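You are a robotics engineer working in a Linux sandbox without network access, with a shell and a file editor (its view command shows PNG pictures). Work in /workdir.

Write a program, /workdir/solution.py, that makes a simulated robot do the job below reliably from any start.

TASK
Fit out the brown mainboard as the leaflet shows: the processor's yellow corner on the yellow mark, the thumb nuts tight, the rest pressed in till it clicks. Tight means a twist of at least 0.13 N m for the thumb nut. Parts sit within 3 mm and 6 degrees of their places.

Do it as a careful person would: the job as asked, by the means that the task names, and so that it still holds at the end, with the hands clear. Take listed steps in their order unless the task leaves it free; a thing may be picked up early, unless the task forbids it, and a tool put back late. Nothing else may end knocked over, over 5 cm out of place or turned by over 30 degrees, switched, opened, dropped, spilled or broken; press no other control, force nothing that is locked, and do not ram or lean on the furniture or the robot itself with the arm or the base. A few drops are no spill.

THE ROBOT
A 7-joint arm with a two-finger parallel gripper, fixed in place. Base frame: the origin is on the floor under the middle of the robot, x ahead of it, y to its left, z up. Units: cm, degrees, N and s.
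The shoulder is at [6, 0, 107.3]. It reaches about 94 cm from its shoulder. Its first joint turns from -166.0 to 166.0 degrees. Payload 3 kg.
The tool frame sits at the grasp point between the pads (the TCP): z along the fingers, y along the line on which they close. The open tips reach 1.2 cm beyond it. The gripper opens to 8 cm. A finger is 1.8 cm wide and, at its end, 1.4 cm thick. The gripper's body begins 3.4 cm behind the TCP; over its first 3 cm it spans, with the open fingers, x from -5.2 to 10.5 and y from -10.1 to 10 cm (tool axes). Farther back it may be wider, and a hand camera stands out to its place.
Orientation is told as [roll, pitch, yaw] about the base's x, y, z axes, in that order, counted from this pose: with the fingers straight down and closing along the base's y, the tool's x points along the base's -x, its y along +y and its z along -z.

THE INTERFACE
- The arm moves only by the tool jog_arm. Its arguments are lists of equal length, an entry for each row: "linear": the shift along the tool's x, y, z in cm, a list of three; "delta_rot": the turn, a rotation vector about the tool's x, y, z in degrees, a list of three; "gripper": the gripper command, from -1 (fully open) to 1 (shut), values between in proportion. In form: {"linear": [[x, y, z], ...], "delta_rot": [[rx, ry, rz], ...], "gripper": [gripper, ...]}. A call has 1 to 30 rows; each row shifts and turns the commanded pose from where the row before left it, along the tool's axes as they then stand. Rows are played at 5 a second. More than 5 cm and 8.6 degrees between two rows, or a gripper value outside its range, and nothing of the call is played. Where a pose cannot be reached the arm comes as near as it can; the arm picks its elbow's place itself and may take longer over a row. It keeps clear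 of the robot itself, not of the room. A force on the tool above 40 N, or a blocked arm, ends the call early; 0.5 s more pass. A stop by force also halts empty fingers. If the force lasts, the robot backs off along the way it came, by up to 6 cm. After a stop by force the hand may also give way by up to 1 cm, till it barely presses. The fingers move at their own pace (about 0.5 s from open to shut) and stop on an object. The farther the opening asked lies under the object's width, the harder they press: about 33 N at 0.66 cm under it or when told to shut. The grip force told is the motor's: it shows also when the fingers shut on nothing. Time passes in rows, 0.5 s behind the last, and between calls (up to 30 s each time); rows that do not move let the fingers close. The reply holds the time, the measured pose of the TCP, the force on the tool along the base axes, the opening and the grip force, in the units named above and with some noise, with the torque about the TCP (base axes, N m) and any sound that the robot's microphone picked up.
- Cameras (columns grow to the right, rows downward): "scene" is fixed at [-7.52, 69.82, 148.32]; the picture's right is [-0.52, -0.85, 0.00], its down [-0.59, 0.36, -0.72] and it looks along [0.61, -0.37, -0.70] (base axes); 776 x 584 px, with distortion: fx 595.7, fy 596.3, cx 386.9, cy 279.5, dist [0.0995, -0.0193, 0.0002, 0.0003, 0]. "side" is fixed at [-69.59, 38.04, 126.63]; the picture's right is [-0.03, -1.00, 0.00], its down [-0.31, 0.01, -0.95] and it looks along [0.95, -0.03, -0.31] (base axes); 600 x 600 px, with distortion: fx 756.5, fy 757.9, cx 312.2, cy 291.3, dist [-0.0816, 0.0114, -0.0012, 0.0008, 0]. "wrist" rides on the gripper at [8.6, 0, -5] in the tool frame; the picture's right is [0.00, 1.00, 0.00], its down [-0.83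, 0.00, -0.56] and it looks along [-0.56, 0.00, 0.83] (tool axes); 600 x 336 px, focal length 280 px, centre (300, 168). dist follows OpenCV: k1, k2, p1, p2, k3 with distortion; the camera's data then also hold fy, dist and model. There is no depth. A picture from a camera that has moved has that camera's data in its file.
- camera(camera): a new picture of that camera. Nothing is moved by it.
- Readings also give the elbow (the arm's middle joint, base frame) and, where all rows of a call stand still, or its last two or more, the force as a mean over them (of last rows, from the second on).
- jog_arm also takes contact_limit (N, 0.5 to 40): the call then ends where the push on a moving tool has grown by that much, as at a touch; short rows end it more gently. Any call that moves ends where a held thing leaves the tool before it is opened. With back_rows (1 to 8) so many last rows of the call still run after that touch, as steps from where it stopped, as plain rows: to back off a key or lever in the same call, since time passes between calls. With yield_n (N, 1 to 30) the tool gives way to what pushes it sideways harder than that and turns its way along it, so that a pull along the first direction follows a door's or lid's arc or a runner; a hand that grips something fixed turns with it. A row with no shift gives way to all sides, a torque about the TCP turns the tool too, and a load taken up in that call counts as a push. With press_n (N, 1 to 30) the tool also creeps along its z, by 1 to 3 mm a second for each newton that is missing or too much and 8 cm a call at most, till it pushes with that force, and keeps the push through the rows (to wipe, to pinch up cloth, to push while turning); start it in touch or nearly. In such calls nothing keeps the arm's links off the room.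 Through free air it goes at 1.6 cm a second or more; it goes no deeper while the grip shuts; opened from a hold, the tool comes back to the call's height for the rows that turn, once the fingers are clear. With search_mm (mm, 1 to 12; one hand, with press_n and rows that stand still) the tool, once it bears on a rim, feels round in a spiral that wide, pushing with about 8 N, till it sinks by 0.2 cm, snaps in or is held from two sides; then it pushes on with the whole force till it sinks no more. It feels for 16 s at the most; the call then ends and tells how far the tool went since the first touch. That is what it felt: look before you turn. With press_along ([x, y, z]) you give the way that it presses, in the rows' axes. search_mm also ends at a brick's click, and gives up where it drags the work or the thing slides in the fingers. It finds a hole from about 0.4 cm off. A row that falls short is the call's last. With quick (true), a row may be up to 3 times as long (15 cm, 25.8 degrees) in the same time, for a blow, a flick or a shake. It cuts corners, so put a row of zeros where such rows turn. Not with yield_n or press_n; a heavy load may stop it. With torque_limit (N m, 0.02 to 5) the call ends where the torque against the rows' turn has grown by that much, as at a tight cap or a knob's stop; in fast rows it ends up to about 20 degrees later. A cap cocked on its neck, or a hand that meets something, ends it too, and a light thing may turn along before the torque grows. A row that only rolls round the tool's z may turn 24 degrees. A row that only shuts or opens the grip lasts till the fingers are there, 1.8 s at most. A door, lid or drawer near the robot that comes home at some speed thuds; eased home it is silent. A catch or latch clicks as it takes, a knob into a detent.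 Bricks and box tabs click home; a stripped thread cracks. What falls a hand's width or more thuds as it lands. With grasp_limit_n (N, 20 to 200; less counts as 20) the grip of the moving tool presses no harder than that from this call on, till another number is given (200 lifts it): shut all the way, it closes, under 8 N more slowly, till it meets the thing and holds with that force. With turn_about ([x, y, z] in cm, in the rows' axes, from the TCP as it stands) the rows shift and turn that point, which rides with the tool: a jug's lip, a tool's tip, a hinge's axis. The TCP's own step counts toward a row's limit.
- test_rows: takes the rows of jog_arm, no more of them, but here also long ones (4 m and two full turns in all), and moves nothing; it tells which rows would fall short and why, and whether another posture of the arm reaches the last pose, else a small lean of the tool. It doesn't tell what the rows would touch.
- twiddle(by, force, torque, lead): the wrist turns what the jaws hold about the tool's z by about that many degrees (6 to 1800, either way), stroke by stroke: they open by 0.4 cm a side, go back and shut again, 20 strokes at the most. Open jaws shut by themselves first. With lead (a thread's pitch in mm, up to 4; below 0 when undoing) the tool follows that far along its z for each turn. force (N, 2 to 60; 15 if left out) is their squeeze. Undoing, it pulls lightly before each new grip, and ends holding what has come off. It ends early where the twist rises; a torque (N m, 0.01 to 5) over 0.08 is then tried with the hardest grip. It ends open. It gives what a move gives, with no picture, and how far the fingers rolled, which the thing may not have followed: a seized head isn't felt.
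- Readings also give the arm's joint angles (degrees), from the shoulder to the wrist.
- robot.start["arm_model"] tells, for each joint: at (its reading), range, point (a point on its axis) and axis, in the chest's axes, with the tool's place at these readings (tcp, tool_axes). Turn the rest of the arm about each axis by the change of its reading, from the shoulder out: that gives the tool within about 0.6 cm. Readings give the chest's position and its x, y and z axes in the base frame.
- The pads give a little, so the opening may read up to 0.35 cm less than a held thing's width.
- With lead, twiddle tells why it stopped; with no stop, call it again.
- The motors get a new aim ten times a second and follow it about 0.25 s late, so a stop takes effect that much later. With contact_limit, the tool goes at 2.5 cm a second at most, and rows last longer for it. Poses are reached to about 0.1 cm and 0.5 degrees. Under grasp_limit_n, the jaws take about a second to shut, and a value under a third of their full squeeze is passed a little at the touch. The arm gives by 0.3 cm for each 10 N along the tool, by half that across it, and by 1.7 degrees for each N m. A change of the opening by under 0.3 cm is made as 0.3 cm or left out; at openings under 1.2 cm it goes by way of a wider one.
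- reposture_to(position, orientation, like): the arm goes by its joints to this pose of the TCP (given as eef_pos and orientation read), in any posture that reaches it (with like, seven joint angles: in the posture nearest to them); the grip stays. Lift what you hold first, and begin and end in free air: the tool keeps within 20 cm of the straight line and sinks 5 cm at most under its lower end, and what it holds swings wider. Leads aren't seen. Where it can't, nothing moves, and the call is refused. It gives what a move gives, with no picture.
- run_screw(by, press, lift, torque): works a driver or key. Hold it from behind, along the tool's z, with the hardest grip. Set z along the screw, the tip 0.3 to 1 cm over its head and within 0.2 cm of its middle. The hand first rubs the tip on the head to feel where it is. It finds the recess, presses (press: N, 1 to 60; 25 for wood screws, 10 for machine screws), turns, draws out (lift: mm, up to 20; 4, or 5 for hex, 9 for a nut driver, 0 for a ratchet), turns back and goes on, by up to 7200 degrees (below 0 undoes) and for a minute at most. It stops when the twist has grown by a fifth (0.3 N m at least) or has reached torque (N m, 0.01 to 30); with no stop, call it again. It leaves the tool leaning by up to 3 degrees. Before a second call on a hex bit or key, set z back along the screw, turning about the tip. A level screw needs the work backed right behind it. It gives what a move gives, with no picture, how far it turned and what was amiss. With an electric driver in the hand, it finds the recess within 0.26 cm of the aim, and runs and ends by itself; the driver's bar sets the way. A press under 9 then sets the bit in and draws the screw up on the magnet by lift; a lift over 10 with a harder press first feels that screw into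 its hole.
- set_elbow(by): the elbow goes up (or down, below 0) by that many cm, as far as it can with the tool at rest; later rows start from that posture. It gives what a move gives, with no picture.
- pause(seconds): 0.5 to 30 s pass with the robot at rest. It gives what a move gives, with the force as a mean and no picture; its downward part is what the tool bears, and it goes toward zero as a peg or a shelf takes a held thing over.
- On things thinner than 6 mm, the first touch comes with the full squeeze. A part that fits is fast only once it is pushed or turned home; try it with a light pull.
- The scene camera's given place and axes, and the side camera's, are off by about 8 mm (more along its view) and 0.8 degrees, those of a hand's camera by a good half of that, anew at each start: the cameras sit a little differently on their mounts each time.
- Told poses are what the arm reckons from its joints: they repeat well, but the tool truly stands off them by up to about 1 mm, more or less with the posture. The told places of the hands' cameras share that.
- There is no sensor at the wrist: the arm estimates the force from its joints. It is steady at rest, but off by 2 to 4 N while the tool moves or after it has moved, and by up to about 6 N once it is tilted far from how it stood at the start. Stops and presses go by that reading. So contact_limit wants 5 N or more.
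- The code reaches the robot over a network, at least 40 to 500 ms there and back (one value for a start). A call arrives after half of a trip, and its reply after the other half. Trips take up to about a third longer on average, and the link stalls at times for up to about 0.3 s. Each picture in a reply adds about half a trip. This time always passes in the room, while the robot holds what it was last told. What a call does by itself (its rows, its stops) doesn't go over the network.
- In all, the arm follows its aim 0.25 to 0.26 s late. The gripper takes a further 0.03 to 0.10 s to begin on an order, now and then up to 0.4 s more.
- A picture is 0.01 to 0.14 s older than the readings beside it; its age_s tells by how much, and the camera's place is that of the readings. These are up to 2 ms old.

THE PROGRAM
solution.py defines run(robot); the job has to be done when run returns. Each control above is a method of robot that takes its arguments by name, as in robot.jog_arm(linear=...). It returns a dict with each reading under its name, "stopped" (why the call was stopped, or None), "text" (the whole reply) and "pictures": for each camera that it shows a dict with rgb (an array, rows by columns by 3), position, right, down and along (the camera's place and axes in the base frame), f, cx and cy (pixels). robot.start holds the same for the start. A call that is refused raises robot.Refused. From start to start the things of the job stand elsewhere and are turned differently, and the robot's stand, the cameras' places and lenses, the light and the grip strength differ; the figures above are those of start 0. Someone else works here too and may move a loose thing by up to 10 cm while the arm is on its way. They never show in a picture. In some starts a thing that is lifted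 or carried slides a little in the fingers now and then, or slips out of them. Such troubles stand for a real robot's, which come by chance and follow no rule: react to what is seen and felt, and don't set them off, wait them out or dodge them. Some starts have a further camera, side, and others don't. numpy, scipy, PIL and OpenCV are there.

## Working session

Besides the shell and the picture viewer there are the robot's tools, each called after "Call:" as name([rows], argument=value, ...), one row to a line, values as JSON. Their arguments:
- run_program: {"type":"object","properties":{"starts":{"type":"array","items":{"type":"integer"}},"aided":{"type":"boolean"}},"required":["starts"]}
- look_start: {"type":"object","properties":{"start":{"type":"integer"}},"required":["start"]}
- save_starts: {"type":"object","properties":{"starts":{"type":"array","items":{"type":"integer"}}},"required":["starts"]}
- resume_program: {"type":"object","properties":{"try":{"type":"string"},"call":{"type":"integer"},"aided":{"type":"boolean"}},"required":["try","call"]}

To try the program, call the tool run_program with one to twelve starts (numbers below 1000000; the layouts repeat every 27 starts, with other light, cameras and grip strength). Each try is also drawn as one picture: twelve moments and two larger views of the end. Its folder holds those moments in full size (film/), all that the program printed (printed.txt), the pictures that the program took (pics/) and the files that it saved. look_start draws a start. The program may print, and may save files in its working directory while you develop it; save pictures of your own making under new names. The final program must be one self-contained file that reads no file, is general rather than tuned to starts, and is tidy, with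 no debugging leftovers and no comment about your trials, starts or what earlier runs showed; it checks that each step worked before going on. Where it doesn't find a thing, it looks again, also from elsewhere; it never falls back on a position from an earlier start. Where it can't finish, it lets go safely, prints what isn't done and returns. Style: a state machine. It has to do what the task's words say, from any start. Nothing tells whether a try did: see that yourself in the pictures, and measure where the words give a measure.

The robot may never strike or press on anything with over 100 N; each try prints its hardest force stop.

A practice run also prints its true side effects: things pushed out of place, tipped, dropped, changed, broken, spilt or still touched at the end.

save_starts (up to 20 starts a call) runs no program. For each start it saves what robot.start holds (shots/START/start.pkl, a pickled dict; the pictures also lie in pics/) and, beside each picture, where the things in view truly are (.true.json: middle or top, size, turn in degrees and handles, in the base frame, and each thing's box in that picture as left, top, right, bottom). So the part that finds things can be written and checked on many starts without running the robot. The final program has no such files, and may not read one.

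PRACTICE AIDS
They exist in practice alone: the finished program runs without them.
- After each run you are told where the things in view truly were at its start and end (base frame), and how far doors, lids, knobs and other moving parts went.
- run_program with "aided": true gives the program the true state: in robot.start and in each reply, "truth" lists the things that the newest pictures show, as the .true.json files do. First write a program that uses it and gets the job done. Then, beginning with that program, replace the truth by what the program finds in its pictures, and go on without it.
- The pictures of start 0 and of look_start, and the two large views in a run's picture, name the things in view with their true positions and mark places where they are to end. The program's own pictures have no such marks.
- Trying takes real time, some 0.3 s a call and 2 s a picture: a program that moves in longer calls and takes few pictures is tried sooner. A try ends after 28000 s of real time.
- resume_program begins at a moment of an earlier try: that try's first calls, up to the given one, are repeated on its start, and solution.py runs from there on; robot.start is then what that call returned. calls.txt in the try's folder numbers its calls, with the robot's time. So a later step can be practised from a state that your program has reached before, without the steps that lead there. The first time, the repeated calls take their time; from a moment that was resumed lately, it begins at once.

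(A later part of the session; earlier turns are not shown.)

```bash
cd /workdir && cat src/e_plan.py
```

```text
# ---------------------------------------------------------------------------------------------
# Planning: grasps, stops on the way, paths and viewpoints
# ---------------------------------------------------------------------------------------------

STEEPEST = 62.0                         # how far the fingers may lean from straight down
SKEWS = [[(0, 0)]] + [[(a, b), (-a, -b)] for a, b in ((7, 0), (14, 0), (0, 7), (22, 0), (0, 14), (30, 0), (0, 21))]
HOVER = 4.0                             # how far from a grasp, at least, the hand takes its last look
STOP_COST = 5.0                         # of setting a part down in between


def openings(width, skew=(0, 0)):
    """The openings with which a part of that width is met and is let go."""
    return min(max(width + 1.0 + np.hypot(*skew) / 40, 1.6), FULL_OPENING), min(max(width + 0.6, 1.3), FULL_OPENING)


def askew(tools, twist, roll):
    """The tool twisted about the vertical or rolled about its x, in the pads' middle. Where they can't meet a part
    squarely they meet it so, and square it as they shut."""
    middles = tools @ pose(0.5 * Z)
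    return pose(middles[..., :3, 3], turn(Z * twist) @ middles[..., :3, :3] @ turn(X * roll)) @ pose(-0.5 * Z)


@dataclass
class Grasps:
    """All ways to hold a kind of part."""
    tools: np.ndarray                   # the tool's poses in the part's frame
    widths: np.ndarray
    costs: np.ndarray
    contacts: np.ndarray                # the middle of where the pads bear
    groups: np.ndarray                  # the same number for grasps that differ only in place


@functools.lru_cache(maxsize=None)
def grasps_of(kind):
    rows = []
    depths = np.r_[0.3:2.0:0.12, 2.1:4.3:0.3]
    for hold in kind.holds:
        low, high = np.array(hold.span, float).reshape(3, 2).T
        middle, across, plane = (low + high) / 2, np.eye(3)[hold.axis], np.delete(np.eye(3), hold.axis, 0)
        half = plane @ (high - low) / 2
        lines = [(np.arange(n) + 0.5) / n * 2 * h - h for h, n in zip(half, np.clip(half * 24, 9, 60).astype(int))]
        face = np.array(list(itertools.product(*lines)))
        area = 4 * np.prod(half) / len(face)
        face = face[np.linalg.norm(face, axis=1) < hold.radius] @ plane
        enough = np.prod(np.minimum(2 * half, 1.4))
        for angle in np.arange(0, 360 / (kind.turns[1] if across @ kind.turns[0] else 1), 7.5):
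            along = turn(across * angle) @ plane[1]
            side = np.cross(across, along)
            offsets = np.linspace(-1, 1, 13) * (np.abs(face @ side).max() + 0.5)
            beside = np.abs(face @ side - offsets[:, None]) < 0.8
            tips = np.where(beside, face @ along, np.inf).min(1)[:, None] + depths
            bears = (beside[:, None] & (np.abs(face @ along - tips[..., None] + 0.9) < 0.8)).reshape(-1, len(face))
            places = (offsets[:, None, None] * side + (tips[..., None] - TIP) * along).reshape(-1, 3)
            share = np.minimum(bears.sum(1) * area / enough, 1)
            good = share > hold.share
            contacts = bears[good] @ face / bears[good].sum(1, keepdims=True)
            costs = (hold.cost + 2.5 * (1 - share[good]) + 0.8 * np.abs((contacts - places[good]) @ side)
                     + 0.12 * np.linalg.norm((middle + contacts) @ plane.T, axis=1))
            for flip in (1, -1):
                rows.append((pose(middle + places[good], np.array([flip * side, flip * across, along]).T),
                             np.full(good.sum(), (high - low) @ across), costs, middle + contacts,
                             np.full(good.sum(), len(rows))))
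    return Grasps(*(np.concatenate(column) for column in zip(*rows)))


def retreat(tools):
    """The way up and out of a grasp, which lies in the plane of the pads."""
    across = tools[..., :3, 1]
    return unit(Z - across * across[..., 2:])


def least_room(boxes, tools, obstacles, most):
    """For each pose of the tool, the room that boxes carried by it have."""
    return boxes.at(tools).room(obstacles, most).reshape(len(tools), -1).min(1)


def arm_cost(arm, tools, obstacles):
    """How awkward poses are for the arm; infinite where it can't reach them or has no room."""
    joints, reached, points = arm.solve(tools)
    links = np.stack([points[:, 5], (2 * points[:, 5] + points[:, 3]) / 3], 1).reshape(-1, 3)
    room = Boxes(pose(links), np.full((len(links), 3), 6.0)).room(obstacles, 1.0).reshape(-1, 2).min(1)
    spare = np.minimum(joints - arm.kinematics.low, arm.kinematics.high - joints)
    cost = np.maximum(1 - spare / 20, 0) ** 2 @ [1, 1, 1, 3, 1, 1, 1] + 0.3 * ((joints[:, 6] + 45) / 120) ** 2
    cost += np.clip((22 - joints[:, 5]) / 12, 0, 3)     # a straight wrist may turn over
    return np.where(reached & (room > 0), cost, np.inf)


@dataclass
class Stance:
    """Poses that a part is taken from or may be put in, with what stands in the hand's way there."""
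    role: str                           # "start", "seat" or "spot"
    poses: np.ndarray
    extra: np.ndarray                   # a cost for each pose
    obstacles: Boxes
    failed: list                        # poses of the tool that are better avoided
    skew: tuple = (0, 0)

    def lean_cost(self, kind, grasps, chosen):
        """For each grasp and pose: the cost of how the hand leans; infinite with the fingers in the ground."""
        ups, index = np.unique(np.c_[self.poses[:, 2].round(2), ground_height(self.poses[:, :3, 3])],
                               axis=0, return_inverse=True)
        tools = askew(grasps.tools[chosen], 0, self.skew[1])
        side, across, along, height = np.einsum("pj,gjk->kgp", ups[:, :4], tools)
        lean = np.degrees(np.arccos(np.clip(-along, -1, 1)))
        tips = height + TIP * along - 0.9 * np.abs(side) - (grasps.widths[chosen, None] / 2 + 1.4) * np.abs(across)
        ground = np.minimum(ups[:, 4], ups[:, 3] + (kind.shape.corners @ ups[:, :3].T).min(0))
        cost = np.where((lean < STEEPEST) & (tips > ground + 0.05), (lean / 32) ** 2 + 4 * across ** 2, np.inf)
        if self.role == "seat":
            cost += 0.3 * np.linalg.norm((grasps.contacts[chosen] - kind.push)[:, :2], axis=1)[:, None]
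        off_middle = np.linalg.norm(grasps.contacts[chosen], axis=1)
        cost += (np.abs(self.skew) @ [0.045, 0.15] * (1 + 2 * grasps.costs[chosen] + 0.4 * off_middle))[:, None]
        return cost[:, index.ravel()] + self.extra

    def cost(self, arm, kind, grasps, chosen):
        """The whole cost for each grasp and pose, with the room for the hand and the arm's reach."""
        costs = self.lean_cost(kind, grasps, chosen)
        for width in np.unique(grasps.widths[chosen]):
            g, p = np.nonzero(np.isfinite(costs) & (grasps.widths[chosen] == width)[:, None])
            tools = askew(self.poses[p] @ grasps.tools[chosen[g]], *self.skew)
            fingers = finger_boxes(width, openings(width, self.skew)[self.role != "start"])
            for boxes, least, ample, lifts in ((fingers, 0.05, 0.35, (0, 1.2)), (HAND_BOXES, 0.3, 1.3, (0, 3))):
                if len(g):
                    room = np.min([least_room(boxes, shifted(tools, lift * retreat(tools)), self.obstacles, ample)
                                   for lift in lifts], 0)
                    costs[g, p] += np.where(room < least, np.inf, 1.5 * (1 - room / ample) ** 2)
                    g, p, tools = (a[room >= least] for a in (g, p, tools))
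            if len(g):
                costs[g, p] += arm_cost(arm, tools, self.obstacles)
            for failed in self.failed:
                unlike = np.linalg.norm((tools - failed)[:, :3] * [3, 3, 3, 0.7], axis=(1, 2))
                costs[g, p] += 2.5 * np.exp(-unlike ** 2)
        return costs


@dataclass
class Move:
    """One pick and place."""
    cost: float
    grasp: np.ndarray = None            # the tool in the part's frame
    width: float = 0.0
    start: np.ndarray = None
    end: np.ndarray = None
    role: str = ""
    skew: tuple = (0, 0)

    @property
    def tool(self):
        """Where the tool takes the part."""
        return askew(self.start @ self.grasp, *self.skew)


def costs_of(moves):
    return np.array([move.cost for move in moves])


def link(arm, kind, first, second):
    """The cheapest moves from one stance to another: a list with one for each pose of either."""
    grasps = grasps_of(kind)
    every = np.arange(len(grasps.costs))
    plain = grasps.costs + sum(s.lean_cost(kind, grasps, every).min(1, initial=np.inf) for s in (first, second))
    order = every[np.isfinite(plain)]
    if first.role == "start":
        tools = askew((first.poses[:, None] @ grasps.tools[order]).reshape(-1, 4, 4), *first.skew)
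        order = order[(arm.spare_reach(tools) > 0).reshape(len(first.poses), -1).any(0)]
    order = order[np.lexsort((plain[order], grasps.groups[order]))]
    rank = np.arange(len(order)) - np.searchsorted(grasps.groups[order], grasps.groups[order])
    order = order[np.argsort(plain[order] + 0.2 * np.sqrt(rank))]
    moves = [[Move(np.inf)] * len(s.poses) for s in (first, second)]
    few, many = sorted((first, second), key=lambda s: len(s.poses))
    best, work, size = np.inf, 0, int(np.clip(3000 / max(len(many.poses), 1), 20, 150))
    for chosen in np.split(order, range(size, len(order), size)):
        if not len(chosen) or best < plain[chosen].min() + 0.4 or work > 12000:
            break
        clear = np.zeros(len(chosen), bool)
        for width in np.unique(grasps.widths[chosen]):
            same = grasps.widths[chosen] == width
            hand = finger_boxes(width + 0.1, openings(width)[0]) + HAND_BOXES.grown(0.25)
            clear[same] = least_room(hand, grasps.tools[chosen[same]], kind.body, 0.1) > 0.01
        chosen = chosen[clear]
        near = few.cost(arm, kind, grasps, chosen)
        work += near.size / 5
        chosen, near = chosen[np.isfinite(near).any(1)], near[np.isfinite(near).any(1)]
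        if not len(chosen):
            continue
        far = many.cost(arm, kind, grasps, chosen)
        work += far.size
        tables = (near, far) if few is first else (far, near)
        for side, table in enumerate(tables):
            totals = table + (grasps.costs[chosen] + tables[1 - side].min(1))[:, None]
            for p, g in enumerate(totals.argmin(0)):
                if totals[g, p] < moves[side][p].cost:
                    a, b = (p, tables[1][g].argmin()) if side == 0 else (tables[0][g].argmin(), p)
                    moves[side][p] = Move(totals[g, p], grasps.tools[chosen[g]], grasps.widths[chosen[g]],
                                          first.poses[a], second.poses[b], second.role, first.skew)
                    best = min(best, totals[g, p])
    return moves


@dataclass
class Planner:
    """Plans the moves of one part among the others."""
    arm: Arm
    part: Part
    others: list
    board: np.ndarray                   # the board's pose
    aside: bool = False                 # the part is only to be put out of the way

    def __post_init__(self):
        self.kind = self.part.kind
        self.standing = boxes_of(self.others, FURNITURE + BOARD_BOXES.at(self.board))
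        self.obstacles = self.standing + GROUND

    def stance_at(self, role, places):
        """The stance of those given places that no loose part lies over."""
        free = []
        for place in places:
            over = [other for other in self.others if other.pose is not None and other.seat is None
                    and (role == "seat" or other.pose[2, 3] > place[2, 3])]
            rising = shifted(np.array([place] * 3), np.outer([0.3, 1.5, 3], Z))
            if least_room(self.kind.body, rising, boxes_of(over), 1).min() > -0.08:
                free.append(place)
        poses = (np.reshape(free, (-1, 1, 4, 4)) @ self.kind.twins).reshape(-1, 4, 4)
        turned = 3 - np.sum(poses[:, :3, :3] * self.part.pose[:3, :3], (1, 2))
        return Stance(role, poses, 0.1 * turned * (self.kind is COOLER), self.obstacles, self.part.failed)

    def spots(self, rest):
        """The stance of free spots on the mat, or on the table beside it, where the part can stand on that side."""
        kind = self.kind
        axes = turn(swing(rest, -Z))
        spots = np.array([(x, y) for x in np.r_[-53:-16:2.0, 17:38:2.0] for y in np.arange(-13, 12, 2.0)])
        poses = np.array([[kind.resting(spot, turn(Z * yaw) @ axes, level) for yaw in range(0, 360, 30)]
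                          for spot, level in zip(spots, ground_height(spots))])
        corners = np.einsum("syij,cj->syci", poses[..., :2, :3], kind.body.corners()) + poses[..., None, :2, 3]
        level = np.all((ground_height(corners) == ground_height(spots)[:, None, None]) & (corners[..., 1] > MAT_SPAN[2]), 2)
        room = least_room(kind.body, poses.reshape(-1, 4, 4), self.standing, 4).reshape(level.shape)
        away = np.linalg.norm(spots - self.part.pose[:2, 3], axis=1)
        cost = (0.15 * np.abs(away - 14) if self.aside else 0.03 * away) + 0.8 * (ground_height(spots) < MAT)
        cost = np.where(level & (room > 1.0), cost[:, None] + 0.25 * (4 - room), np.inf)
        score, kept = np.minimum(cost, 5).mean(1) - 0.6 * (spots[:, 1] < -12), []
        while len(kept) < 8 and score.min() < 4.3:
            kept.append(np.argmin(score))
            score[np.linalg.norm(spots - spots[kept[-1]], axis=1) < 6] = np.inf
        good = np.isfinite(cost[kept])
        poses = poses[kept][good]
        height = poses[:, 2, 3] - ground_height(poses[:, :3, 3])
        return Stance("spot", poses, cost[kept][good] + 2 * height * self.aside, self.obstacles, self.part.failed)

    def put_down(self, grasp, width):
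        """The best pose to put the part down in, held as it is: where it came from, or a free spot."""
        held = Grasps(grasp[None], np.array([width]), np.zeros(1), np.zeros((1, 3)), np.zeros(1))
        back = Stance("spot", self.part.pose[None], np.array([0.0 if self.part.flat else 6.0]), self.obstacles, [])
        stances = [back] + [stance for stance in map(self.spots, self.kind.rests) if len(stance.poses)]
        costs = np.concatenate([stance.cost(self.arm, self.kind, held, np.arange(1))[0] for stance in stances])
        return np.concatenate([stance.poses for stance in stances])[costs.argmin()]

    def next_move(self, seats):
        """The part's next move towards one of the seats, by way of up to two stops. Its cost is that of the whole way."""
        arm, kind = self.arm, self.kind
        start = self.stance_at("start", [self.part.pose])
        last = dataclasses.replace(self, others=[]) if self.aside else self
        goal = last.stance_at("seat", [self.board @ pose(seat) for seat in seats])

        @functools.cache
        def stops():
            """The stances for stops, each with the cost of the way on from its poses."""
            found = [self.spots(rest) for rest in kind.rests]
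            return [(stop, costs_of(link(arm, kind, stop, goal)[0])) for stop in found if len(stop.poses)]

        @functools.cache
        def longer_way(k):
            """The cost of the way on from the poses of a stop, by one more stop."""
            first = stops()[k][0]
            ways = [costs_of(link(arm, kind, first, second)[0]) + STOP_COST + onward.min()
                    for second, onward in stops() if second is not first and np.isfinite(onward).any()]
            return np.min(ways + [stops()[k][1]], 0)

        best = Move(np.inf)
        for skews in SKEWS if len(start.poses) and len(goal.poses) else ():
            for start.skew in skews:
                if not self.aside:
                    best = min(link(arm, kind, start, goal)[0] + [best], key=lambda move: move.cost)
                for k, (stop, onward) in enumerate(stops() if best.cost > STOP_COST + 4.5 else ()):
                    moves = link(arm, kind, start, stop)[1]
                    costs = costs_of(moves) + STOP_COST
                    if np.isfinite(costs).any() and not np.isfinite(costs + onward).any():
                        onward = longer_way(k)
                    costs += 0.3 * np.minimum(onward, 50) if self.aside else onward
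                    if costs.min() < best.cost:
                        best = dataclasses.replace(moves[costs.argmin()], cost=costs.min())
            if best.cost < (6.0 if best.role == "seat" else np.inf):
                break
        return best


def way_out(arm, tool, part, obstacles):
    """The shift that takes the open hand clear of a part: back along the fingers if there is room, else up."""
    lengths = np.arange(0.5, 12.1, 0.5)
    hand = HAND_BOXES + finger_boxes(arm.opening)
    around = obstacles + part
    enough = min(least_room(hand, tool[None], around, 1)[0], 0.25) - 0.1
    for way in (-tool[:3, 2], unit(retreat(tool) - tool[:3, 2]), retreat(tool)):
        tools = shifted(np.array([tool] * len(lengths)), np.outer(lengths, way))
        clear = (least_room(finger_boxes(0, arm.opening), tools, part, 1) > 0.9) & (lengths >= HOVER)
        count = np.argmax(clear) + 1 if clear.any() else len(lengths)
        if least_room(hand, tools[:count], around, 1).min() > enough and arm.solve(tools[count - 1])[1][0]:
            break
    return way * lengths[count - 1]


def route(arm, end, obstacles, load=None):
    """Poses that take the hand, and the boxes that it carries, over the obstacles to a pose; or None."""
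    start = arm.tool
    boxes = HAND_BOXES + finger_boxes(min(arm.width, arm.opening) if load is None else arm.width, arm.opening)
    boxes = boxes if load is None else boxes + load
    needed = np.clip(least_room(boxes, np.array([start, end]), obstacles, 1).min() - 0.1, 0.3, 0.9)
    lowest = min(start[2, 3], end[2, 3])
    for detour in (0.0, 12.0, 24.0):
        for height in lowest + np.array([0, 1.5, 3, 5, 7.5, 10, 14, 19]):
            points = [shifted(t, Z * max(height - t[2, 3], 0)) for t in (start, end)]
            if detour:
                middle = arm.line(*points, 1.0, 2.0)
                middle = middle[len(middle) // 2]
                inward = (arm.shoulder - middle[:3, 3]) * [1, 1, 0]
                points.insert(1, shifted(middle, unit(inward) * detour * np.sign(np.linalg.norm(inward) - 50)))
            over = np.array([p for a, b in zip(points, points[1:]) for p in arm.line(a, b, 1.5, 4.0)])
            from_ends = np.min([np.linalg.norm(over[:, :2, 3] - t[:2, 3], axis=1) for t in (start, end)], 0)
            wanted = np.minimum((needed if height == lowest else 1.0) + 0.15 * from_ends, 1.8)
            if np.any(least_room(boxes, over, obstacles, 2) < wanted):
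                continue
            points = [start] + points + [end]
            path = [p for a, b in zip(points, points[1:]) if max(gap(a, b)) > 1e-6 for p in arm.line(a, b) + [b]]
            if not path or np.isfinite(arm_cost(arm, np.array(path[len(path) // 6:]), obstacles)).all():
                return path + [end]
    return None


def upright_over(arm, point, opening, obstacles):
    """The pose of the tool, fingers down and the TCP at a point, that has the most room; None if none has any."""
    tools = pose(point, np.array([tool_axes(yaw) for yaw in range(0, 360, 15)]))
    room = least_room(HAND_BOXES + finger_boxes(opening), tools, obstacles, 1)
    costs = np.where(room > 0.05, arm_cost(arm, tools, obstacles) - room, np.inf)
    return tools[costs.argmin()] if np.isfinite(costs.min()) else None


def viewpoint(arm, target, distance, obstacles, yaw=None, tilt=0.0, others=()):
    """A pose of the tool, as near as may be to the wished one, from which the camera sees the target
    from another side than the other views do. None if there is none."""
    present = split_axes(arm.tool[:3, :3])[1] - 90
    wishes = np.array(list(itertools.product(np.arange(-180, 180, 22.5), (0, 12, 24, -12, -24, -36), (0, 2.5, 5, 9))))
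    cost = np.abs(wishes) @ [1 / (150 if yaw is None else 45), 1 / 15, 1 / 3]
    wishes += [present if yaw is None else yaw, tilt, distance]
    axes = np.array([tool_axes(*wish[:2]) for wish in wishes]) @ CAMERA_MOUNT[:3, :3]
    eyes = target - axes[:, :, 2] * wishes[:, 2:]
    tools = pose(eyes, axes) @ inverse(CAMERA_MOUNT)
    for view in others:
        cost += np.maximum(55 - angle_between(eyes - target, view.eye - target), 0) / 12
    cost += 4 * (obstacles.cast(target + 0.8 * Z, eyes - target) < 1)
    for chosen in np.array_split(np.argsort(cost), 8):
        room = least_room(HAND_BOXES + finger_boxes(arm.opening), tools[chosen], obstacles, 1.5)
        total = cost[chosen] + np.where(room > 1.4, arm_cost(arm, tools[chosen], obstacles), np.inf)
        if np.isfinite(total).any():
            return tools[chosen[total.argmin()]]
    return None
```

```bash
cd /workdir && sed -n 1,330p src/g_job.py
```

```text
# ---------------------------------------------------------------------------------------------
# The job, as a state machine
# ---------------------------------------------------------------------------------------------

TOUCH = 7.0                             # the force at which a careful move stops, in N
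GENTLE = 4.0                            # the push that shows how deep a part goes by itself
FIRM = 28.0                             # the hardest push that a part is given
PULL = 28.0                             # the hardest pull
STROKES = 9                             # long turns of the wrist that run a nut down
TWISTS = (0, 9, -9, 20, -20, 35, -35)   # how far a part may have turned in the fingers
TORQUES = (0.16, 0.15, 0.14, 0.14)      # the twists that it is then tried with, in N m
PATIENCE = 7                            # how many setbacks a part may have
CLUTTER = Boxes.of([(-50, 46, -17, 17, TABLE, 5.4)])    # what parts may fill while they are not found
LAID = {PROCESSOR: 0.2, COOLER: 0.25, NUT: 0.72}        # parts without a click: how far above their seats they may stop
SLOTTED = {MEMORY: X, GRAPHICS: Y, NETWORK: Y}          # cards, and the way that their slots run
NUDGES = (0.25, -0.25, 0.5, -0.5)                       # how far along its slot a card that sticks is tried
EASIEST_FIRST = [FAN, MEMORY, DRIVE, COOLER, SQUARE_SINK, NARROW_SINK, GRAPHICS, NETWORK, PROCESSOR, NUT, CELL]

# Views as (x, y) aimed at, distance, yaw and tilt.
TOUR = [((0, 0), 28, 0, 20), ((-8, 2), 17, -80, -20), ((-7, 3), 17, 0, 40), ((6, 0), 16, 0, -25),
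        ((8, 0), 17, 80, -20), ((6, -3), 17, 170, 10)]
SURVEY = [((22, -1), 26, 90, 15), ((29, -1), 33, 0, 20), ((35, -1), 26, -90, 20),
          ((-25, -1), 26, -90, 15), ((-32, -1), 33, 0, 20), ((-37, -1), 26, 90, 20)]
SWEEP = [((x, y), 27, None, 15) for x, y in ((-46, -6), (-44, 10), (-28, 8), (-26, -8), (-6, -6), (-4, 10), (10, 8),
                                             (12, -8), (28, -8), (26, 10), (40, 8), (42, -6))]


class Job:
    """Each state is a method that does one step, checks it, and returns the state to go on with."""

    def __init__(self, robot):
        self.robot, self.arm = robot, Arm(robot)
        self.parts = [Part(kind) for kind in KINDS for _ in kind.seats]
        self.board = np.eye(4)          # where the board is now
        self.part = None                # the part being worked on
        self.move = None                # the move planned for it
        self.way = None                 # from its grasp to where the hand comes in from
        self.grasp = None               # the tool in its frame while it is held
        self.clue = None                # a point near which it is looked for
        self.jams = 0                   # how often it has stuck on its way in, in this move

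    def run(self):
        state = self.find_board
        while state:
            log("==", state.__name__, self.part.kind.name if self.part else "")
            state = state()

    # Moving

    @property
    def others(self):
        return [part for part in self.parts if part is not self.part]

    def obstacles(self, parts):
        return boxes_of(parts, FIXED + BOARD_BOXES.at(self.board))

    def surroundings(self):
        """All that the hand has to keep clear of on its way."""
        parts = self.parts if self.grasp is None else self.others
        unknown = self.grasp is None and any(part.pose is None for part in parts)
        return self.obstacles(parts) + CLUTTER if unknown and self.move is None else self.obstacles(parts)

    def travel(self, end):
        """Takes the hand, and what it holds, over everything to a pose. True if it got there."""
        arm = self.arm
        load = None if self.grasp is None else self.part.kind.body.at(inverse(self.grasp))
        for again in (False, True):
            if again:
                self.go_home()
            path = route(arm, end, self.surroundings(), load)
            stopped = SHORT if path is None else arm.play(path)
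            if stopped or gap(arm.tool, end)[0] > 1: log("travel failed", path is None, stopped, end, arm.tool, arm.reply["joint angles"])
            if stopped != SHORT:
                break
        return not stopped and gap(arm.tool, end)[0] < 1

    def go_home(self):
        """Brings the arm into its plain posture, with the hand high over the mat."""
        place = np.array([np.clip(self.arm.shoulder[0], -20, 20), -6, 28])
        home = pose(place, tool_axes(heading(place - self.arm.shoulder) - 45))
        if max(gap(self.arm.tool, home)) > 3:
            self.arm.unwind(home)

    def descend(self, end, way):
        """Comes in on a pose in stages, each of which corrects the one before. True if it got there."""
        in_line = np.linalg.norm(np.cross((self.arm.tool - end)[:3, 3], unit(way))) < 0.15
        for distance in (np.linalg.norm(way), 2.0, 0.8, 0.0)[int(in_line):]:
            if self.arm.move(shifted(end, unit(way) * distance), contact_limit=TOUCH):
                break
        return gap(self.arm.tool, end)[0] < 0.3

    def let_go(self, place):
        """Opens the fingers round the part, which stands in that pose, and backs away from it."""
        arm = self.arm
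        arm.ease()
        arm.set_fingers(openings(arm.width + 0.1)[1])
        self.part.pose, self.grasp = place, None
        arm.shift(way_out(arm, arm.tool, self.part.boxes, self.obstacles(self.others)), 1.5)

    # Looking

    def view_of(self, target, distance, yaw=None, tilt=0.0, others=()):
        """A list with a new view of the target, or an empty one."""
        self.move, self.arm.opening = None, FULL_OPENING
        end = viewpoint(self.arm, target, distance, self.surroundings(), yaw, tilt, others)
        return [self.arm.look()] if end is not None and self.travel(end) else []

    def views_from(self, wishes):
        return [view for aim, *wish in wishes for view in self.view_of(np.array([*aim, 0.0]), *wish)]

    def views_around(self, target, distance, count):
        views = []
        for _ in range(count):
            views += self.view_of(target, distance, others=views)
        return views

    def sight(self, views, hints=(), near=None):
        """The likeliest sighting of the part; it may also be in a free holder."""
        kind = self.part.kind
        taken = [other.pose for other in self.others if other.kind is kind and other.pose is not None]
        free = [pose(place) for place in kind.holders if all(gap(pose(place), other)[0] > 1 for other in taken)]
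        sighting = Search(kind, views, self.others, near).best([*hints, *(Sighting(place, True) for place in free)])
        log("sight", sighting, view=views, shape=kind.shape)
        return sighting

    def note(self, sighting, views, examined):
        """Takes a sighting for the part's place if it is sure, which is returned."""
        part = self.part
        part.pose, self.clue = sighting.pose if sighting.sure else None, sighting.pose[:3, 3]
        part.flat, part.views, part.examined, part.seat = sighting.flat, views, examined, None
        return sighting.sure

    def board_in(self, view, place):
        """The board's pose as a view has it, with the part in that place; None if it isn't about where it was."""
        blockers = boxes_of(self.others + [Part(self.part.kind, place)]).grown(0.15)
        fits = [fit_edges(BOARD, self.board, [view], slack, reaches=reaches, blockers=blockers) for slack, reaches in
                (([0.12, 0.12, 0.12, 0.05, 0.05, 0.1], (4, 2)), ([0.6, 0.6, 0.1, 0.05, 0.05, 2], (20, 12, 6, 3, 2)))]
        fit = fits[1] if fits[1].support > fits[0].support + 0.1 else fits[0]
        log("board", fit, self.board, fits[0].support, fits[1].support, view=view, shape=BOARD)
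        if fit.support < 0.3 and fit.count > 100:
            return None
        if fit is fits[1] or gap(fit.pose, self.board)[0] > 0.2:
            self.shift_board(fit.pose)
        return fit.pose

    def shift_board(self, place):
        """Takes note that the board, with all that is on it, has slid to a pose."""
        place = pose(place[:3, 3] * [1, 1, 0], turn(Z * heading(place[:3, 0])))
        for part in self.parts:
            if part.seat is not None:
                part.pose = place @ inverse(self.board) @ part.pose
        self.board = place

    def check_grasp(self, view):
        """Measures how the part sits in the fingers, where it may have slid or turned. True if it is there."""
        arm, kind, tool = self.arm, self.part.kind, self.arm.tool
        if arm.width < max(0.1, self.move.width - 0.5):
            return False
        expected = tool @ inverse(self.grasp)
        fit = fit_edges(kind.shape, expected, [view], [0.15, 0.08, 0.1, 0.3, 0.3, 0.3], tool[:3, :3])
        first = fit
        if fit.support < 0.8:
            down, slack = -retreat(tool) @ tool[:3, :3], [0.3, 0.08, 0.3, 0.5 + np.hypot(*self.move.skew), 6, 0.5]
            rivals = [(fit.support + 0.2, fit)]
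            for slide, angle in itertools.product(np.r_[np.outer([0, 0.5, 1.1], down), [0.6 * X, -0.6 * X]], TWISTS):
                change = pose(0.5 * Z + slide) @ about(Y, angle) @ pose(-0.5 * Z)
                rival = fit_edges(kind.shape, tool @ change @ inverse(self.grasp), [view], slack, tool[:3, :3])
                doubt = np.dot(gap(rival.pose, expected), [0.03, 0.004]) + 0.1 * (rival.count < 0.6 * fit.count)
                rivals.append((rival.support - doubt, rival))
            fit = max(rivals, key=lambda entry: entry[0])[1]
        log("in hand", fit, expected, int(fit is not first), first.support, arm.width, view=view, shape=kind.shape)
        if fit.support > 0.3:
            self.grasp = inverse(fit.pose) @ tool
        return True

    def check_fins(self, view):
        """Makes sure that a held part with fins is the way round it was taken to be. If not, its pose is set right."""
        part, move, place = self.part, self.move, self.arm.tool @ inverse(self.grasp)
        change = inverse(place) @ Search(part.kind, [view], []).by_fins(place, 0.25)
        if gap(part.kind.nearest(change, np.eye(4)), np.eye(4))[1] < 10:
            return True
        log("fins", change)
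        self.grasp, move.grasp = inverse(change) @ self.grasp, inverse(change) @ move.grasp
        part.pose, move.start, move.end = part.pose @ change, move.start @ change, move.end @ change
        return False

    def setback(self, state):
        """Counts a step that didn't work, and goes on with that state while there is patience left."""
        self.part.setbacks += 1
        return state if self.part.setbacks <= PATIENCE else self.give_up

    # States: finding things

    def find_board(self):
        """Spots the board in the scene camera's picture, and then from above."""
        arm = self.arm
        for _ in range(2):
            data = self.robot.camera(camera="scene")["pictures"]["scene"]
            for guess in spot_board(View(data, told_pose(data)), (45, 0), 70, np.arange(69.0, 82, 3))[:3]:
                arm.frame = shifted(guess, 4 * Z)
                for view in self.view_of(0 * Z, 32, 0, 20):
                    view.pose = arm.frame @ view.pose
                    near = spot_board(view, guess[:3, 3], 28, guess[2, 3] + np.arange(-7.5, 8, 1.5))[0]
                    view.pose = inverse(near) @ view.pose
                    arm.gains = white_balance([view])
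                    view.image *= arm.gains
                    fit = fit_edges(BOARD, self.board, [view], [2, 2, 2, 0.02, 0.02, 3], reaches=(16, 12, 8, 4, 2))
                    log("board", fit)
                    if fit.support > 0.45:
                        arm.frame = near @ fit.pose
                        return self.calibrate
        return self.give_up

    def calibrate(self):
        """Measures the board's pose and the wrist camera's true place from several sides."""
        arm = self.arm
        views = self.views_from(TOUR)
        if len(views) < 3:
            return self.give_up
        fit = fit_edges(BOARD, self.board, views, [2, 2, 2, 0.02, 0.02, 3] + [0.5] * 6, reaches=(16, 12, 8, 4, 2, 2))
        log("calibrated", fit, len(views), fit.mount[:3, 3], rotvec(fit.mount[:3, :3]))
        arm.frame, arm.mount = arm.frame @ fit.pose, arm.mount @ fit.mount
        return self.survey if fit.support > 0.4 else self.give_up

    def survey(self):
        """Finds the parts on both sides of the board."""
        views = self.views_from(SURVEY)
        for self.part in sorted(self.parts, key=lambda part: EASIEST_FIRST.index(part.kind)):
            self.note(self.sight(views), views, False)
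        for self.part in self.parts:
            if self.part.pose is None:
                self.look_closely(self.sight(self.part.views), self.part.views)
        return self.choose

    def look_closely(self, sighting, views):
        """Checks a sighting from near by. True if the part is found."""
        views = self.views_around(sighting.pose[:3, 3], 13 + self.part.kind.radius, 2) + views
        return self.note(self.sight(views, [sighting], self.part.pose), views, True)

    def examine(self):
        """Measures a part that doesn't rest squarely."""
        found = self.look_closely(Sighting(self.part.pose, self.part.flat), self.part.views)
        return self.choose if found else self.setback(self.search)

    def search(self):
        """Looks for the part near the clue, and then all over the bench."""
        part = self.part
        last = [] if part.pose is None else [Sighting(part.pose, part.flat)]
        part.pose = part.seat = None
        for place in ([] if self.clue is None else [self.clue]) + [None]:
            views = self.views_from(SWEEP) if place is None else self.views_around(place * [1, 1, 0], 25, 3)
            if self.look_closely(self.sight(views, last), views):
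                return self.choose
        return self.setback(self.uncover)

    def uncover(self):
        """Puts aside a part that leans on something, as that may be the one that is missing."""
        leaning = [part for part in self.others if part.pose is not None and part.seat is None and not part.flat]
        return self.put_aside(sorted(leaning, key=lambda part: -part.kind.radius))

    def refind_board(self):
        """Finds the board again after it has been moved."""
        views = self.views_around(self.board[:3, 3], 30, 2)
        blockers = boxes_of([part for part in self.parts if part.seat is None])
        guesses = [self.board] + [guess for view in views for guess in spot_board(view, self.board[:3, 3], 30, [0.0])[:1]]
        fits = [fit_edges(BOARD, guess, views, [2, 2, 0.05, 0.02, 0.02, 4], reaches=(12, 8, 4, 2), blockers=blockers)
                for guess in guesses if views]
        if fits:
            self.shift_board(max(fits, key=lambda fit: fit.support).pose)
        return self.choose

    # States: planning

    def free_seats(self, kind):
        return [seat for seat in kind.seats if all(other.seat != seat for other in self.others)]

    def plan(self, others, aside=False):
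        move = Planner(self.arm, self.part, others, self.board, aside).next_move(self.free_seats(self.part.kind))
        log("plan", self.part.kind.name, move)
        return move

    def choose(self):
        """Picks the next part in the leaflet's order, and plans its move."""
        steps = [[part for part in self.parts if part.kind in step and not part.done] for step in STEPS]
        waiting = next(filter(None, steps), None)
        if waiting is None:
            return self.finish
        waiting.sort(key=lambda part: (part.pose is None, KINDS.index(part.kind),
                                       0 if part.pose is None else -np.linalg.norm(part.pose[:3, 3] - self.arm.shoulder)))
        unseen = [part for part in self.parts if part.pose is None and not part.setbacks]
        for self.part in unseen + waiting:
            part = self.part
            if part.pose is None:
                self.clue = np.array(part.kind.holders[0]) if part.kind.holders else None
                return self.search
            if not part.flat and not part.examined:
                return self.examine
            self.move = self.plan(self.others)
            if np.isfinite(self.move.cost):
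                return self.approach
        return self.setback(self.make_room)

    def make_room(self):
        """Puts aside a loose part that is in the way of the one whose turn it is."""
        part = self.part
        needed = part.boxes + part.kind.body.at(self.board @ pose(self.free_seats(part.kind)))
        distances = {other: other.boxes.room(needed, 12).min() for other in self.others
                     if other.pose is not None and other.seat is None and other.kind.rests}
        near = sorted((other for other in distances if distances[other] < 12), key=distances.get)
        for other in near[:3]:
            if np.isfinite(self.plan([p for p in self.others if p is not other]).cost):
                return self.put_aside([other] + near)
        return self.put_aside(near) if part.examined else self.examine

    def put_aside(self, parts):
        """Plans a move out of the way for the first of these parts that has one."""
        for self.part in [part for part in parts if not part.moved_aside]:
            part = self.part
            if part.flat or part.examined or self.look_closely(Sighting(part.pose), part.views):
                self.move = self.plan(self.others, aside=True)
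                if np.isfinite(self.move.cost):
                    return self.approach
        return self.choose

    # States: moving a part

    def approach(self):
        """Goes to just short of the grasp, and makes sure that the part is where it was seen."""
```

```bash
cd /workdir && sed -n 330,600p src/g_job.py; cat src/z_dev.py
```

```text
        """Goes to just short of the grasp, and makes sure that the part is where it was seen."""
        arm, part, move = self.arm, self.part, self.move
        arm.opening = openings(move.width, move.skew)[0]
        self.way = way_out(arm, move.tool, part.boxes, self.obstacles(self.others))
        if not self.travel(shifted(move.tool, self.way)):
            part.failed.append(move.tool)
            return self.setback(self.examine)
        view = arm.look()
        here = Search(part.kind, [view], self.others).confirm(part.pose, part.flat)
        log("hover", here, part.pose, view=view, shape=part.kind.shape)
        self.clue = part.pose[:3, 3]
        if not here.sure and not (part.examined and here.support + here.colour > 0.6):
            part.failed.append(move.tool)
            return self.setback(self.search)
        best = Search(part.kind, [view] + part.views, self.others, here.pose).best([here])
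        place = part.kind.nearest(best.pose, move.start)
        log("hover2", best, part.pose)
        if gap(place, move.start)[0] > 0.6 or gap(place, move.start)[1] > 12:
            self.note(best, [view] + part.views, False)
            return self.setback(self.search if part.pose is None else self.examine)
        if part.flat and best.flat:
            place = part.kind.nearest(here.pose, move.start)
        part.pose = move.start = self.true_to(place, move.start)
        return self.take

    def true_to(self, place, planned):
        """A measured pose, but for a round part without the turn about its axis, which tells nothing."""
        axis, count = self.part.kind.turns
        if count < 8:
            return place
        return pose(place[:3, 3], turn(swing(planned[:3, :3] @ axis, place[:3, :3] @ axis)) @ planned[:3, :3])

    def take(self):
        """Takes the part and lifts it."""
        arm, part, move = self.arm, self.part, self.move
        if self.descend(move.tool, self.way):
            arm.set_fingers(0.0)
            log("shut", arm.width, move.width, arm.force, inverse(move.tool) @ arm.tool)
            if abs(arm.width - move.width) < 0.45 + np.hypot(*move.skew) / 25 and arm.width > 0.1:
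                grasp = inverse(move.start) @ askew(arm.tool, *np.negative(move.skew))
                self.grasp = grasp @ pose(Y * (inverse(grasp) @ move.grasp)[1, 3])
                part.seat, self.jams = None, 0
                return self.lift
            arm.set_fingers(openings(move.width, move.skew)[0])
        log("missed", inverse(move.tool) @ arm.tool, arm.force)
        part.failed.append(move.tool)
        arm.shift(self.way)
        return self.setback(self.search)

    def lift(self):
        """Lifts the part, unless it is stuck fast."""
        arm, part, move = self.arm, self.part, self.move
        arm.ease()
        top = shifted(arm.tool, 2.5 * Z)
        for _ in range(3):
            if not arm.move(top, 0.3, contact_limit=PULL) or arm.width < 0.1:
                break
        log("lifted", inverse(top) @ arm.tool, arm.force, arm.width)
        if arm.width < 0.1:
            return self.dropped
        if gap(arm.tool, top)[0] < 1.5:
            return self.carry
        self.let_go(move.start)
        part.failed.append(move.tool)
        part.setbacks += PATIENCE // 2
        return self.setback(self.search)

    def carry(self):
        """Brings the part over its goal, and measures both there."""
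        arm, part, move = self.arm, self.part, self.move
        entry = part.kind.entry if move.role == "seat" else 0.0
        arrived = self.travel(shifted(move.end, Z * (entry + 1.5)) @ self.grasp)
        view = arm.look()
        planned = arm.tool @ inverse(self.grasp)
        if not self.check_grasp(view):
            return self.dropped
        self.grasp = inverse(self.true_to(arm.tool @ inverse(self.grasp), planned)) @ arm.tool
        if not arrived:
            self.jams += 1
            arm.shift(2 * Z)
            return self.setback(self.carry if self.jams < 2 else self.take_back)
        distance, angle = gap(arm.tool @ inverse(self.grasp), planned)
        if distance > 0.5 or angle > 5:
            if self.hand_fits():
                return self.setback(self.carry)
            if part.kind.rests:
                return self.setback(self.take_back)
            self.grasp = move.grasp     # its slot will turn it back in the fingers
        if not self.check_fins(view) and move.role == "seat":
            return self.setback(self.take_back)
        if move.role != "seat":
            return self.set_down
        seat = self.seat_at(move.end)
        twin = inverse(self.board @ pose(seat)) @ move.end
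        board = self.board_in(view, arm.tool @ inverse(self.grasp))
        if board is None:
            return self.setback(self.take_back)
        move.end = board @ pose(seat) @ part.kind.nearest(np.eye(4), twin)
        return self.insert

    def seat_at(self, place):
        return min(self.part.kind.seats, key=lambda seat: np.linalg.norm(apply(self.board, seat) - place[:3, 3]))

    def hand_fits(self):
        """Whether the hand can bring the part to its goal as it holds it now."""
        tools, obstacles = (self.move.end @ self.grasp)[None], self.obstacles(self.others)
        room = least_room(HAND_BOXES + finger_boxes(self.arm.width, self.arm.width + 0.7), tools, obstacles, 1)
        return room[0] > -0.1 and np.isfinite(arm_cost(self.arm, tools, obstacles)[0])

    def take_back(self):
        """Turns the move into one that puts the part down again."""
        self.part.failed.append(self.move.end @ self.move.grasp)
        self.move.end = Planner(self.arm, self.part, self.others, self.board).put_down(self.grasp, self.move.width)
        self.move.role = "start"
        return self.carry

    def dropped(self):
        """The fingers are empty: the part is to be looked for under them."""
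        self.clue, self.grasp = self.arm.tool[:3, 3], None
        return self.setback(self.search)

    def height(self):
        """How far the held part is above its goal."""
        return (self.arm.tool @ inverse(self.grasp) - self.move.end)[2, 3]

    def lower(self, entry):
        """Lowers the part towards its goal till it meets something."""
        tool = self.move.end @ self.grasp
        for height in (entry + 0.8, entry + 0.4, entry + 0.15, entry - 0.15, -0.35):
            if self.arm.move(shifted(tool, Z * height), 0.2 if height < entry else 1.0, contact_limit=TOUCH):
                break
        log("lowered", inverse(self.move.end) @ self.arm.tool @ inverse(self.grasp), self.arm.force, self.arm.clicked)

    def set_down(self):
        """Stands the part on the mat, and sees how it has come to rest."""
        part, move = self.part, self.move
        self.lower(0.0)
        if self.arm.width < 0.1:
            return self.dropped
        self.let_go(move.end)
        part.moved_aside = True
        views = [self.arm.look()]
        found = self.note(Search(part.kind, views, self.others).confirm(move.end, True), views, False)
        if move.role == "start":
            return self.refind_board
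        return self.choose if found else self.search

    def insert(self):
        """Sets the part into its seat, and presses it home if it is of those that click."""
        arm, kind = self.arm, self.part.kind
        arm.clicked = False
        self.lower(kind.entry)
        arm.push(GENTLE)
        if self.jams and not arm.clicked and self.height() > LAID.get(kind, kind.entry - 0.2):
            arm.play([arm.tool] * 30, press_n=10, search_mm=2 + self.jams, press_along=(-arm.tool[2, :3]).tolist())
            log("felt", arm.reply["text"][-200:], self.height())
        if kind not in LAID:
            arm.push(FIRM)
        for offset in NUDGES if kind in SLOTTED else ():
            if not arm.clicked and self.height() > kind.entry - 0.3 and arm.width > 0.1:
                self.nudge(self.move.end[:3, :3] @ SLOTTED[kind] * offset)
        log("pushed", inverse(self.move.end) @ arm.tool @ inverse(self.grasp), arm.force, arm.clicked)
        if arm.width < 0.1:
            return self.dropped
        if arm.clicked or self.height() < LAID.get(kind, 0.55 if kind in SLOTTED else 0.3) or self.jams and not kind.rests:
            return self.release
        self.jams += 1
        arm.ease()
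        arm.shift(Z * (kind.entry + 1.5 - self.height()), 0.8)
        return self.setback(self.carry if self.jams < 3 else self.take_back)

    def nudge(self, offset):
        """Pushes again a little off the aim, as for a part of which one end has caught on its slot."""
        arm = self.arm
        arm.ease()
        aim = shifted(self.move.end @ self.grasp, offset + Z * (self.height() + 0.25))
        for _ in range(2):
            arm.move(aim, 0.15, contact_limit=TOUCH + 3)
        log("nudged", offset, inverse(self.move.end) @ arm.tool @ inverse(self.grasp), arm.force)
        arm.push(FIRM)

    def release(self):
        """Lets go of the part on its seat, and checks by sight that it sits there."""
        arm, part, move = self.arm, self.part, self.move
        part.seat = self.seat_at(move.end)
        self.let_go(shifted(move.end, Z * 0.54 * (part.kind is NUT)))
        if arm.clicked and part.kind not in LAID:
            part.done = True
            return self.choose
        if not self.sits(arm.look()):
            self.clue = part.pose[:3, 3]
            return self.setback(self.search)
        if part.kind is NUT:
            return self.tighten
        part.done = part.kind in LAID
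        return self.choose if part.done else self.press

    def sits(self, view):
        """Whether a view shows the part on its seat. Its pose is set to what is seen."""
        part = self.part
        board = self.board_in(view, part.pose)
        seat = part.kind.nearest((self.board if board is None else board) @ pose(part.seat), part.pose)
        fit = fit_edges(part.kind.shape, part.pose, [view], [0.2, 0.2, 0.1, 2, 2, 3], reaches=(10, 5, 2),
                        blockers=boxes_of(self.others))
        log("sits", fit, seat, view=view, shape=part.kind.shape)
        part.pose = self.true_to(fit.pose, seat)
        off, angle = (part.pose - seat)[:3, 3], gap(part.pose, seat)[1]
        return fit.support > 0.35 and np.hypot(*off[:2]) < 0.25 and off[2] < LAID.get(part.kind, 0.5) + 0.1 and angle < 5

    def press(self):
        """Presses a part that hasn't clicked yet with the tips of the shut fingers."""
        arm, part = self.arm, self.part
        self.clue = part.pose[:3, 3]
        tool = upright_over(arm, apply(part.pose, part.kind.push) + TIP * Z, 0.0, self.obstacles(self.others))
        arm.opening = 0.0
        if tool is not None and self.travel(shifted(tool, 2.5 * Z)):
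            arm.move(shifted(tool, -0.4 * Z), 0.3, contact_limit=TOUCH)
            arm.push(FIRM + 4)
            log("pressed", inverse(tool) @ arm.tool, arm.force, arm.clicked)
            arm.ease()
            arm.shift(HOVER * Z)
        part.done = arm.clicked
        return self.choose if part.done else self.setback(self.search)

    def tighten(self):
        """Runs the nut down its stud with long strokes of the wrist, and tries its twist."""
        arm, part = self.arm, self.part
        seat = apply(self.board, part.seat)
        self.clue, arm.opening = seat, 2.7
        middle = heading(seat - arm.shoulder) - (arm.kinematics.low[6] + arm.kinematics.high[6]) / 2 - 90
        tool = pose([*part.pose[:2, 3], 5.3], tool_axes(middle + 120))
        if not (self.travel(shifted(tool, 3 * Z)) and self.descend(tool, 3 * Z)):
            arm.shift(HOVER * Z)
            return self.setback(self.search)
        for _ in range(STROKES):
            rolls = np.r_[0, 0, np.arange(1, 11), [10] * 3, np.arange(9, -1, -1)] * 23.9
            stopped = arm.play([tool @ about(Z, roll) for roll in rolls], [2.7] + [0.0] * 13 + [2.7] * 11)
            if stopped:
                break
        arm.move(tool @ about(Z, 120))
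        tight = False
        for torque in TORQUES:
            tight = tight or "torque asked for" in (arm.call("twiddle", by=900, lead=0.8, torque=torque, force=40) or "")
        log("twiddle", tight, arm.reply["text"][-110:])
        arm.set_fingers(2.7)
        arm.shift(HOVER * Z)
        part.pose = pose(seat)
        part.done = self.sits(arm.look()) and tight
        return self.choose if part.done else self.setback(self.search)

    # States: the end

    def finish(self):
        self.arm.shift(12 * Z)
        print("The board is fitted out.")

    def give_up(self):
        """Puts down what is held, takes the hand away, and tells what is left."""
        if self.grasp is not None:
            self.take_back()
            if not self.travel(shifted(self.move.end, 1.5 * Z) @ self.grasp):
                self.go_home()
            self.arm.shift(Z * (TABLE - self.arm.tool[2, 3]), 0.4, contact_limit=TOUCH)
            self.let_go(self.arm.tool @ inverse(self.grasp))
        self.arm.shift(10 * Z)
        print("Not done:", ", ".join(part.kind.name for part in self.parts if not part.done))


def run(robot):
    Job(robot).run()


# ---- development only ----
import pickle, time, traceback
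np.set_printoptions(suppress=True, precision=2, linewidth=200)
DEV = dict(n=0, robot=None, t0=time.time(), job=None)
def fmt(a):
    if isinstance(a, Fit): return f"[sup {a.support:.2f} n {a.count} at {a.pose[:3,3]}]"
    if isinstance(a, Sighting): return f"[sup {a.support:.2f} col {a.colour:.2f} m {a.merit:.2f} {'flat' if a.flat else 'FREE'} {'' if a.sure else 'UNSURE'} at {a.pose[:3,3].round(1)} up {a.pose[2,:3].round(1)}]"
    if isinstance(a, Move):
        if not np.isfinite(a.cost): return 'NONE'
        f=lambda t:f"lean {angle_between(t[:3,2],-Z):.0f} yaw {(split_axes(t[:3,:3])[1]-90+180)%360-180:.0f}"
        return f"cost {a.cost:.1f} skew {a.skew} w {a.width:.1f} at {a.grasp[:3,3]} {f(a.tool)} -> {a.role} {a.end[:3,3].round(1)} {f(a.end@a.grasp)}"
    if isinstance(a, np.ndarray) and a.shape == (4, 4): return f"{a[:3,3]}r{rotvec(a[:3,:3]).round(1)}"
    if isinstance(a, float): return f"{a:.2f}"
    return str(a).replace('\n',' | ')
def overlay(shape,place,view,half=None,size=440,reach=2,blockers=None,gamma=.7):
    c=view.project(apply(place,shape.corners)); c=np.clip(c,-20,view.size+20); mid=(c.min(0)+c.max(0))/2
    half=half or max((c.max(0)-c.min(0))*[1,4/3])/2*1.15+25
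    sc=size/(2*half); A=np.array([[sc,0,size/2-sc*mid[0]],[0,sc,size*3/8-sc*mid[1]]])
    im=cv2.warpAffine((255*np.clip(view.image/200,0,1)**gamma).astype(np.uint8)[:,:,::-1],A,(size,size*3//4),flags=cv2.INTER_CUBIC)
    k,px,n,off,sco=trace_edges(shape,place,view,reach,blockers)
    good=(sco*np.exp(-.5*(off/.5)**2)).sum(1)>.12
    for p,g in zip(px@A[:,:2].T+A[:,2],good): cv2.circle(im,(int(p[0]*16),int(p[1]*16)),18,(0,255,0) if g else (0,0,255),-1,cv2.LINE_AA,4)
    return im
def log(*a, view=None, shape=None):
    a=list(a)
    if len(a)>2 and isinstance(a[1],(Fit,Sighting)) and isinstance(a[2],np.ndarray) and a[2].shape==(4,4):
        d=pose(a[1].pose[:3,3]-a[2][:3,3],a[1].pose[:3,:3]@a[2][:3,:3].T); a[2]='d '+fmt(d)
    r=DEV['robot']; tag=''
    if isinstance(view,list):
        view=[v for v in view if v.inside(v.project(a[1].pose[:3,3]))]; view=min(view,key=lambda v:np.linalg.norm(v.eye-a[1].pose[:3,3]),default=None)
        a.insert(2,DEV['job'].part.kind.name)
    if view is not None:
        DEV['n']+=1; tag=f"#{DEV['n']}"
        im=overlay(shape,a[1].pose,view); cv2.putText(im,f"{tag} {a[0]} {a[1].support:.2f}",(4,16),0,.55,(0,255,255),1,cv2.LINE_AA)
        cv2.imwrite(f"o{DEV['n']:03d}.jpg",im)
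    if r is None: print(*map(fmt,a)); return
    with open('log.txt','a') as f: print(f"{r.calls} t{r.clock:.0f}",tag,*map(fmt,a),file=f)
    if a[0]=='==' and a[1] in('choose','give_up','finish'):
        j=DEV['job']
        with open('states.pkl','ab') as f: pickle.dump(dict(call=r.calls,frame=j.arm.frame,mount=j.arm.mount,gains=j.arm.gains,board=j.board,opening=j.arm.opening,
            parts=[(p.kind.name,p.pose,p.flat,p.seat,p.done,p.moved_aside) for p in j.parts]),f)
class Spy:
    def __init__(s,r): s.r=r; s.start=r.start; s.Refused=r.Refused; s.calls=0; s.clock=0
    def __getattr__(s,name):
        def f(**k):
            try: o=getattr(s.r,name)(**k)
            except s.Refused as e: log('REFUSED',name,str(e)[:200]); raise
            s.calls+=1; s.clock=o.get('clock',s.clock)
            with open('replies.txt','a') as g: print(s.calls,name,{q:(v if q not in('linear','delta_rot','gripper') else len(v)) for q,v in k.items()},o['text'].replace('\n',' | ')[:1100],file=g)
            for line in o['text'].split('\n'):
                if line.startswith('heard') and line!='heard: snap' or line.startswith('stopped') and 'as much as was asked' not in line: log('!!',line[:160])
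            if name=='camera' and k['camera']=='wrist':
                d=dict(o['pictures']['wrist']); d.pop('rgb'); o2=DEV['job'].arm.reply; d.update(call=s.calls,width=o2['grip_width'],eef=o2['eef_pos'],ori=o2['orientation'])
                with open('cams.pkl','ab') as g: pickle.dump(d,g)
            return o
        return f
def run(robot):
    DEV['robot']=Spy(robot); DEV['job']=job=Job(DEV['robot'])
    try:
        if 'RESUME' in globals():
            R=RESUME; K={k.name:k for st in STEPS for k in st}; a=job.arm; A=lambda x:None if x is None else np.array(x)
            a.frame,a.mount,a.gains,job.board,a.opening=A(R['frame']),A(R['mount']),A(R['gains']),A(R['board']),R['opening']
            job.parts=[Part(K[n],A(p),flat=f,seat=s,done=d,moved_aside=m) for n,p,f,s,d,m in R['parts']]; DEV['robot'].calls=R['call']
            job.find_board=job.choose
        job.run()
    except Exception: print(traceback.format_exc())
    print('real',round(time.time()-DEV['t0']),'setbacks',[(p.kind.name,p.setbacks) for p in job.parts if p.setbacks])
```

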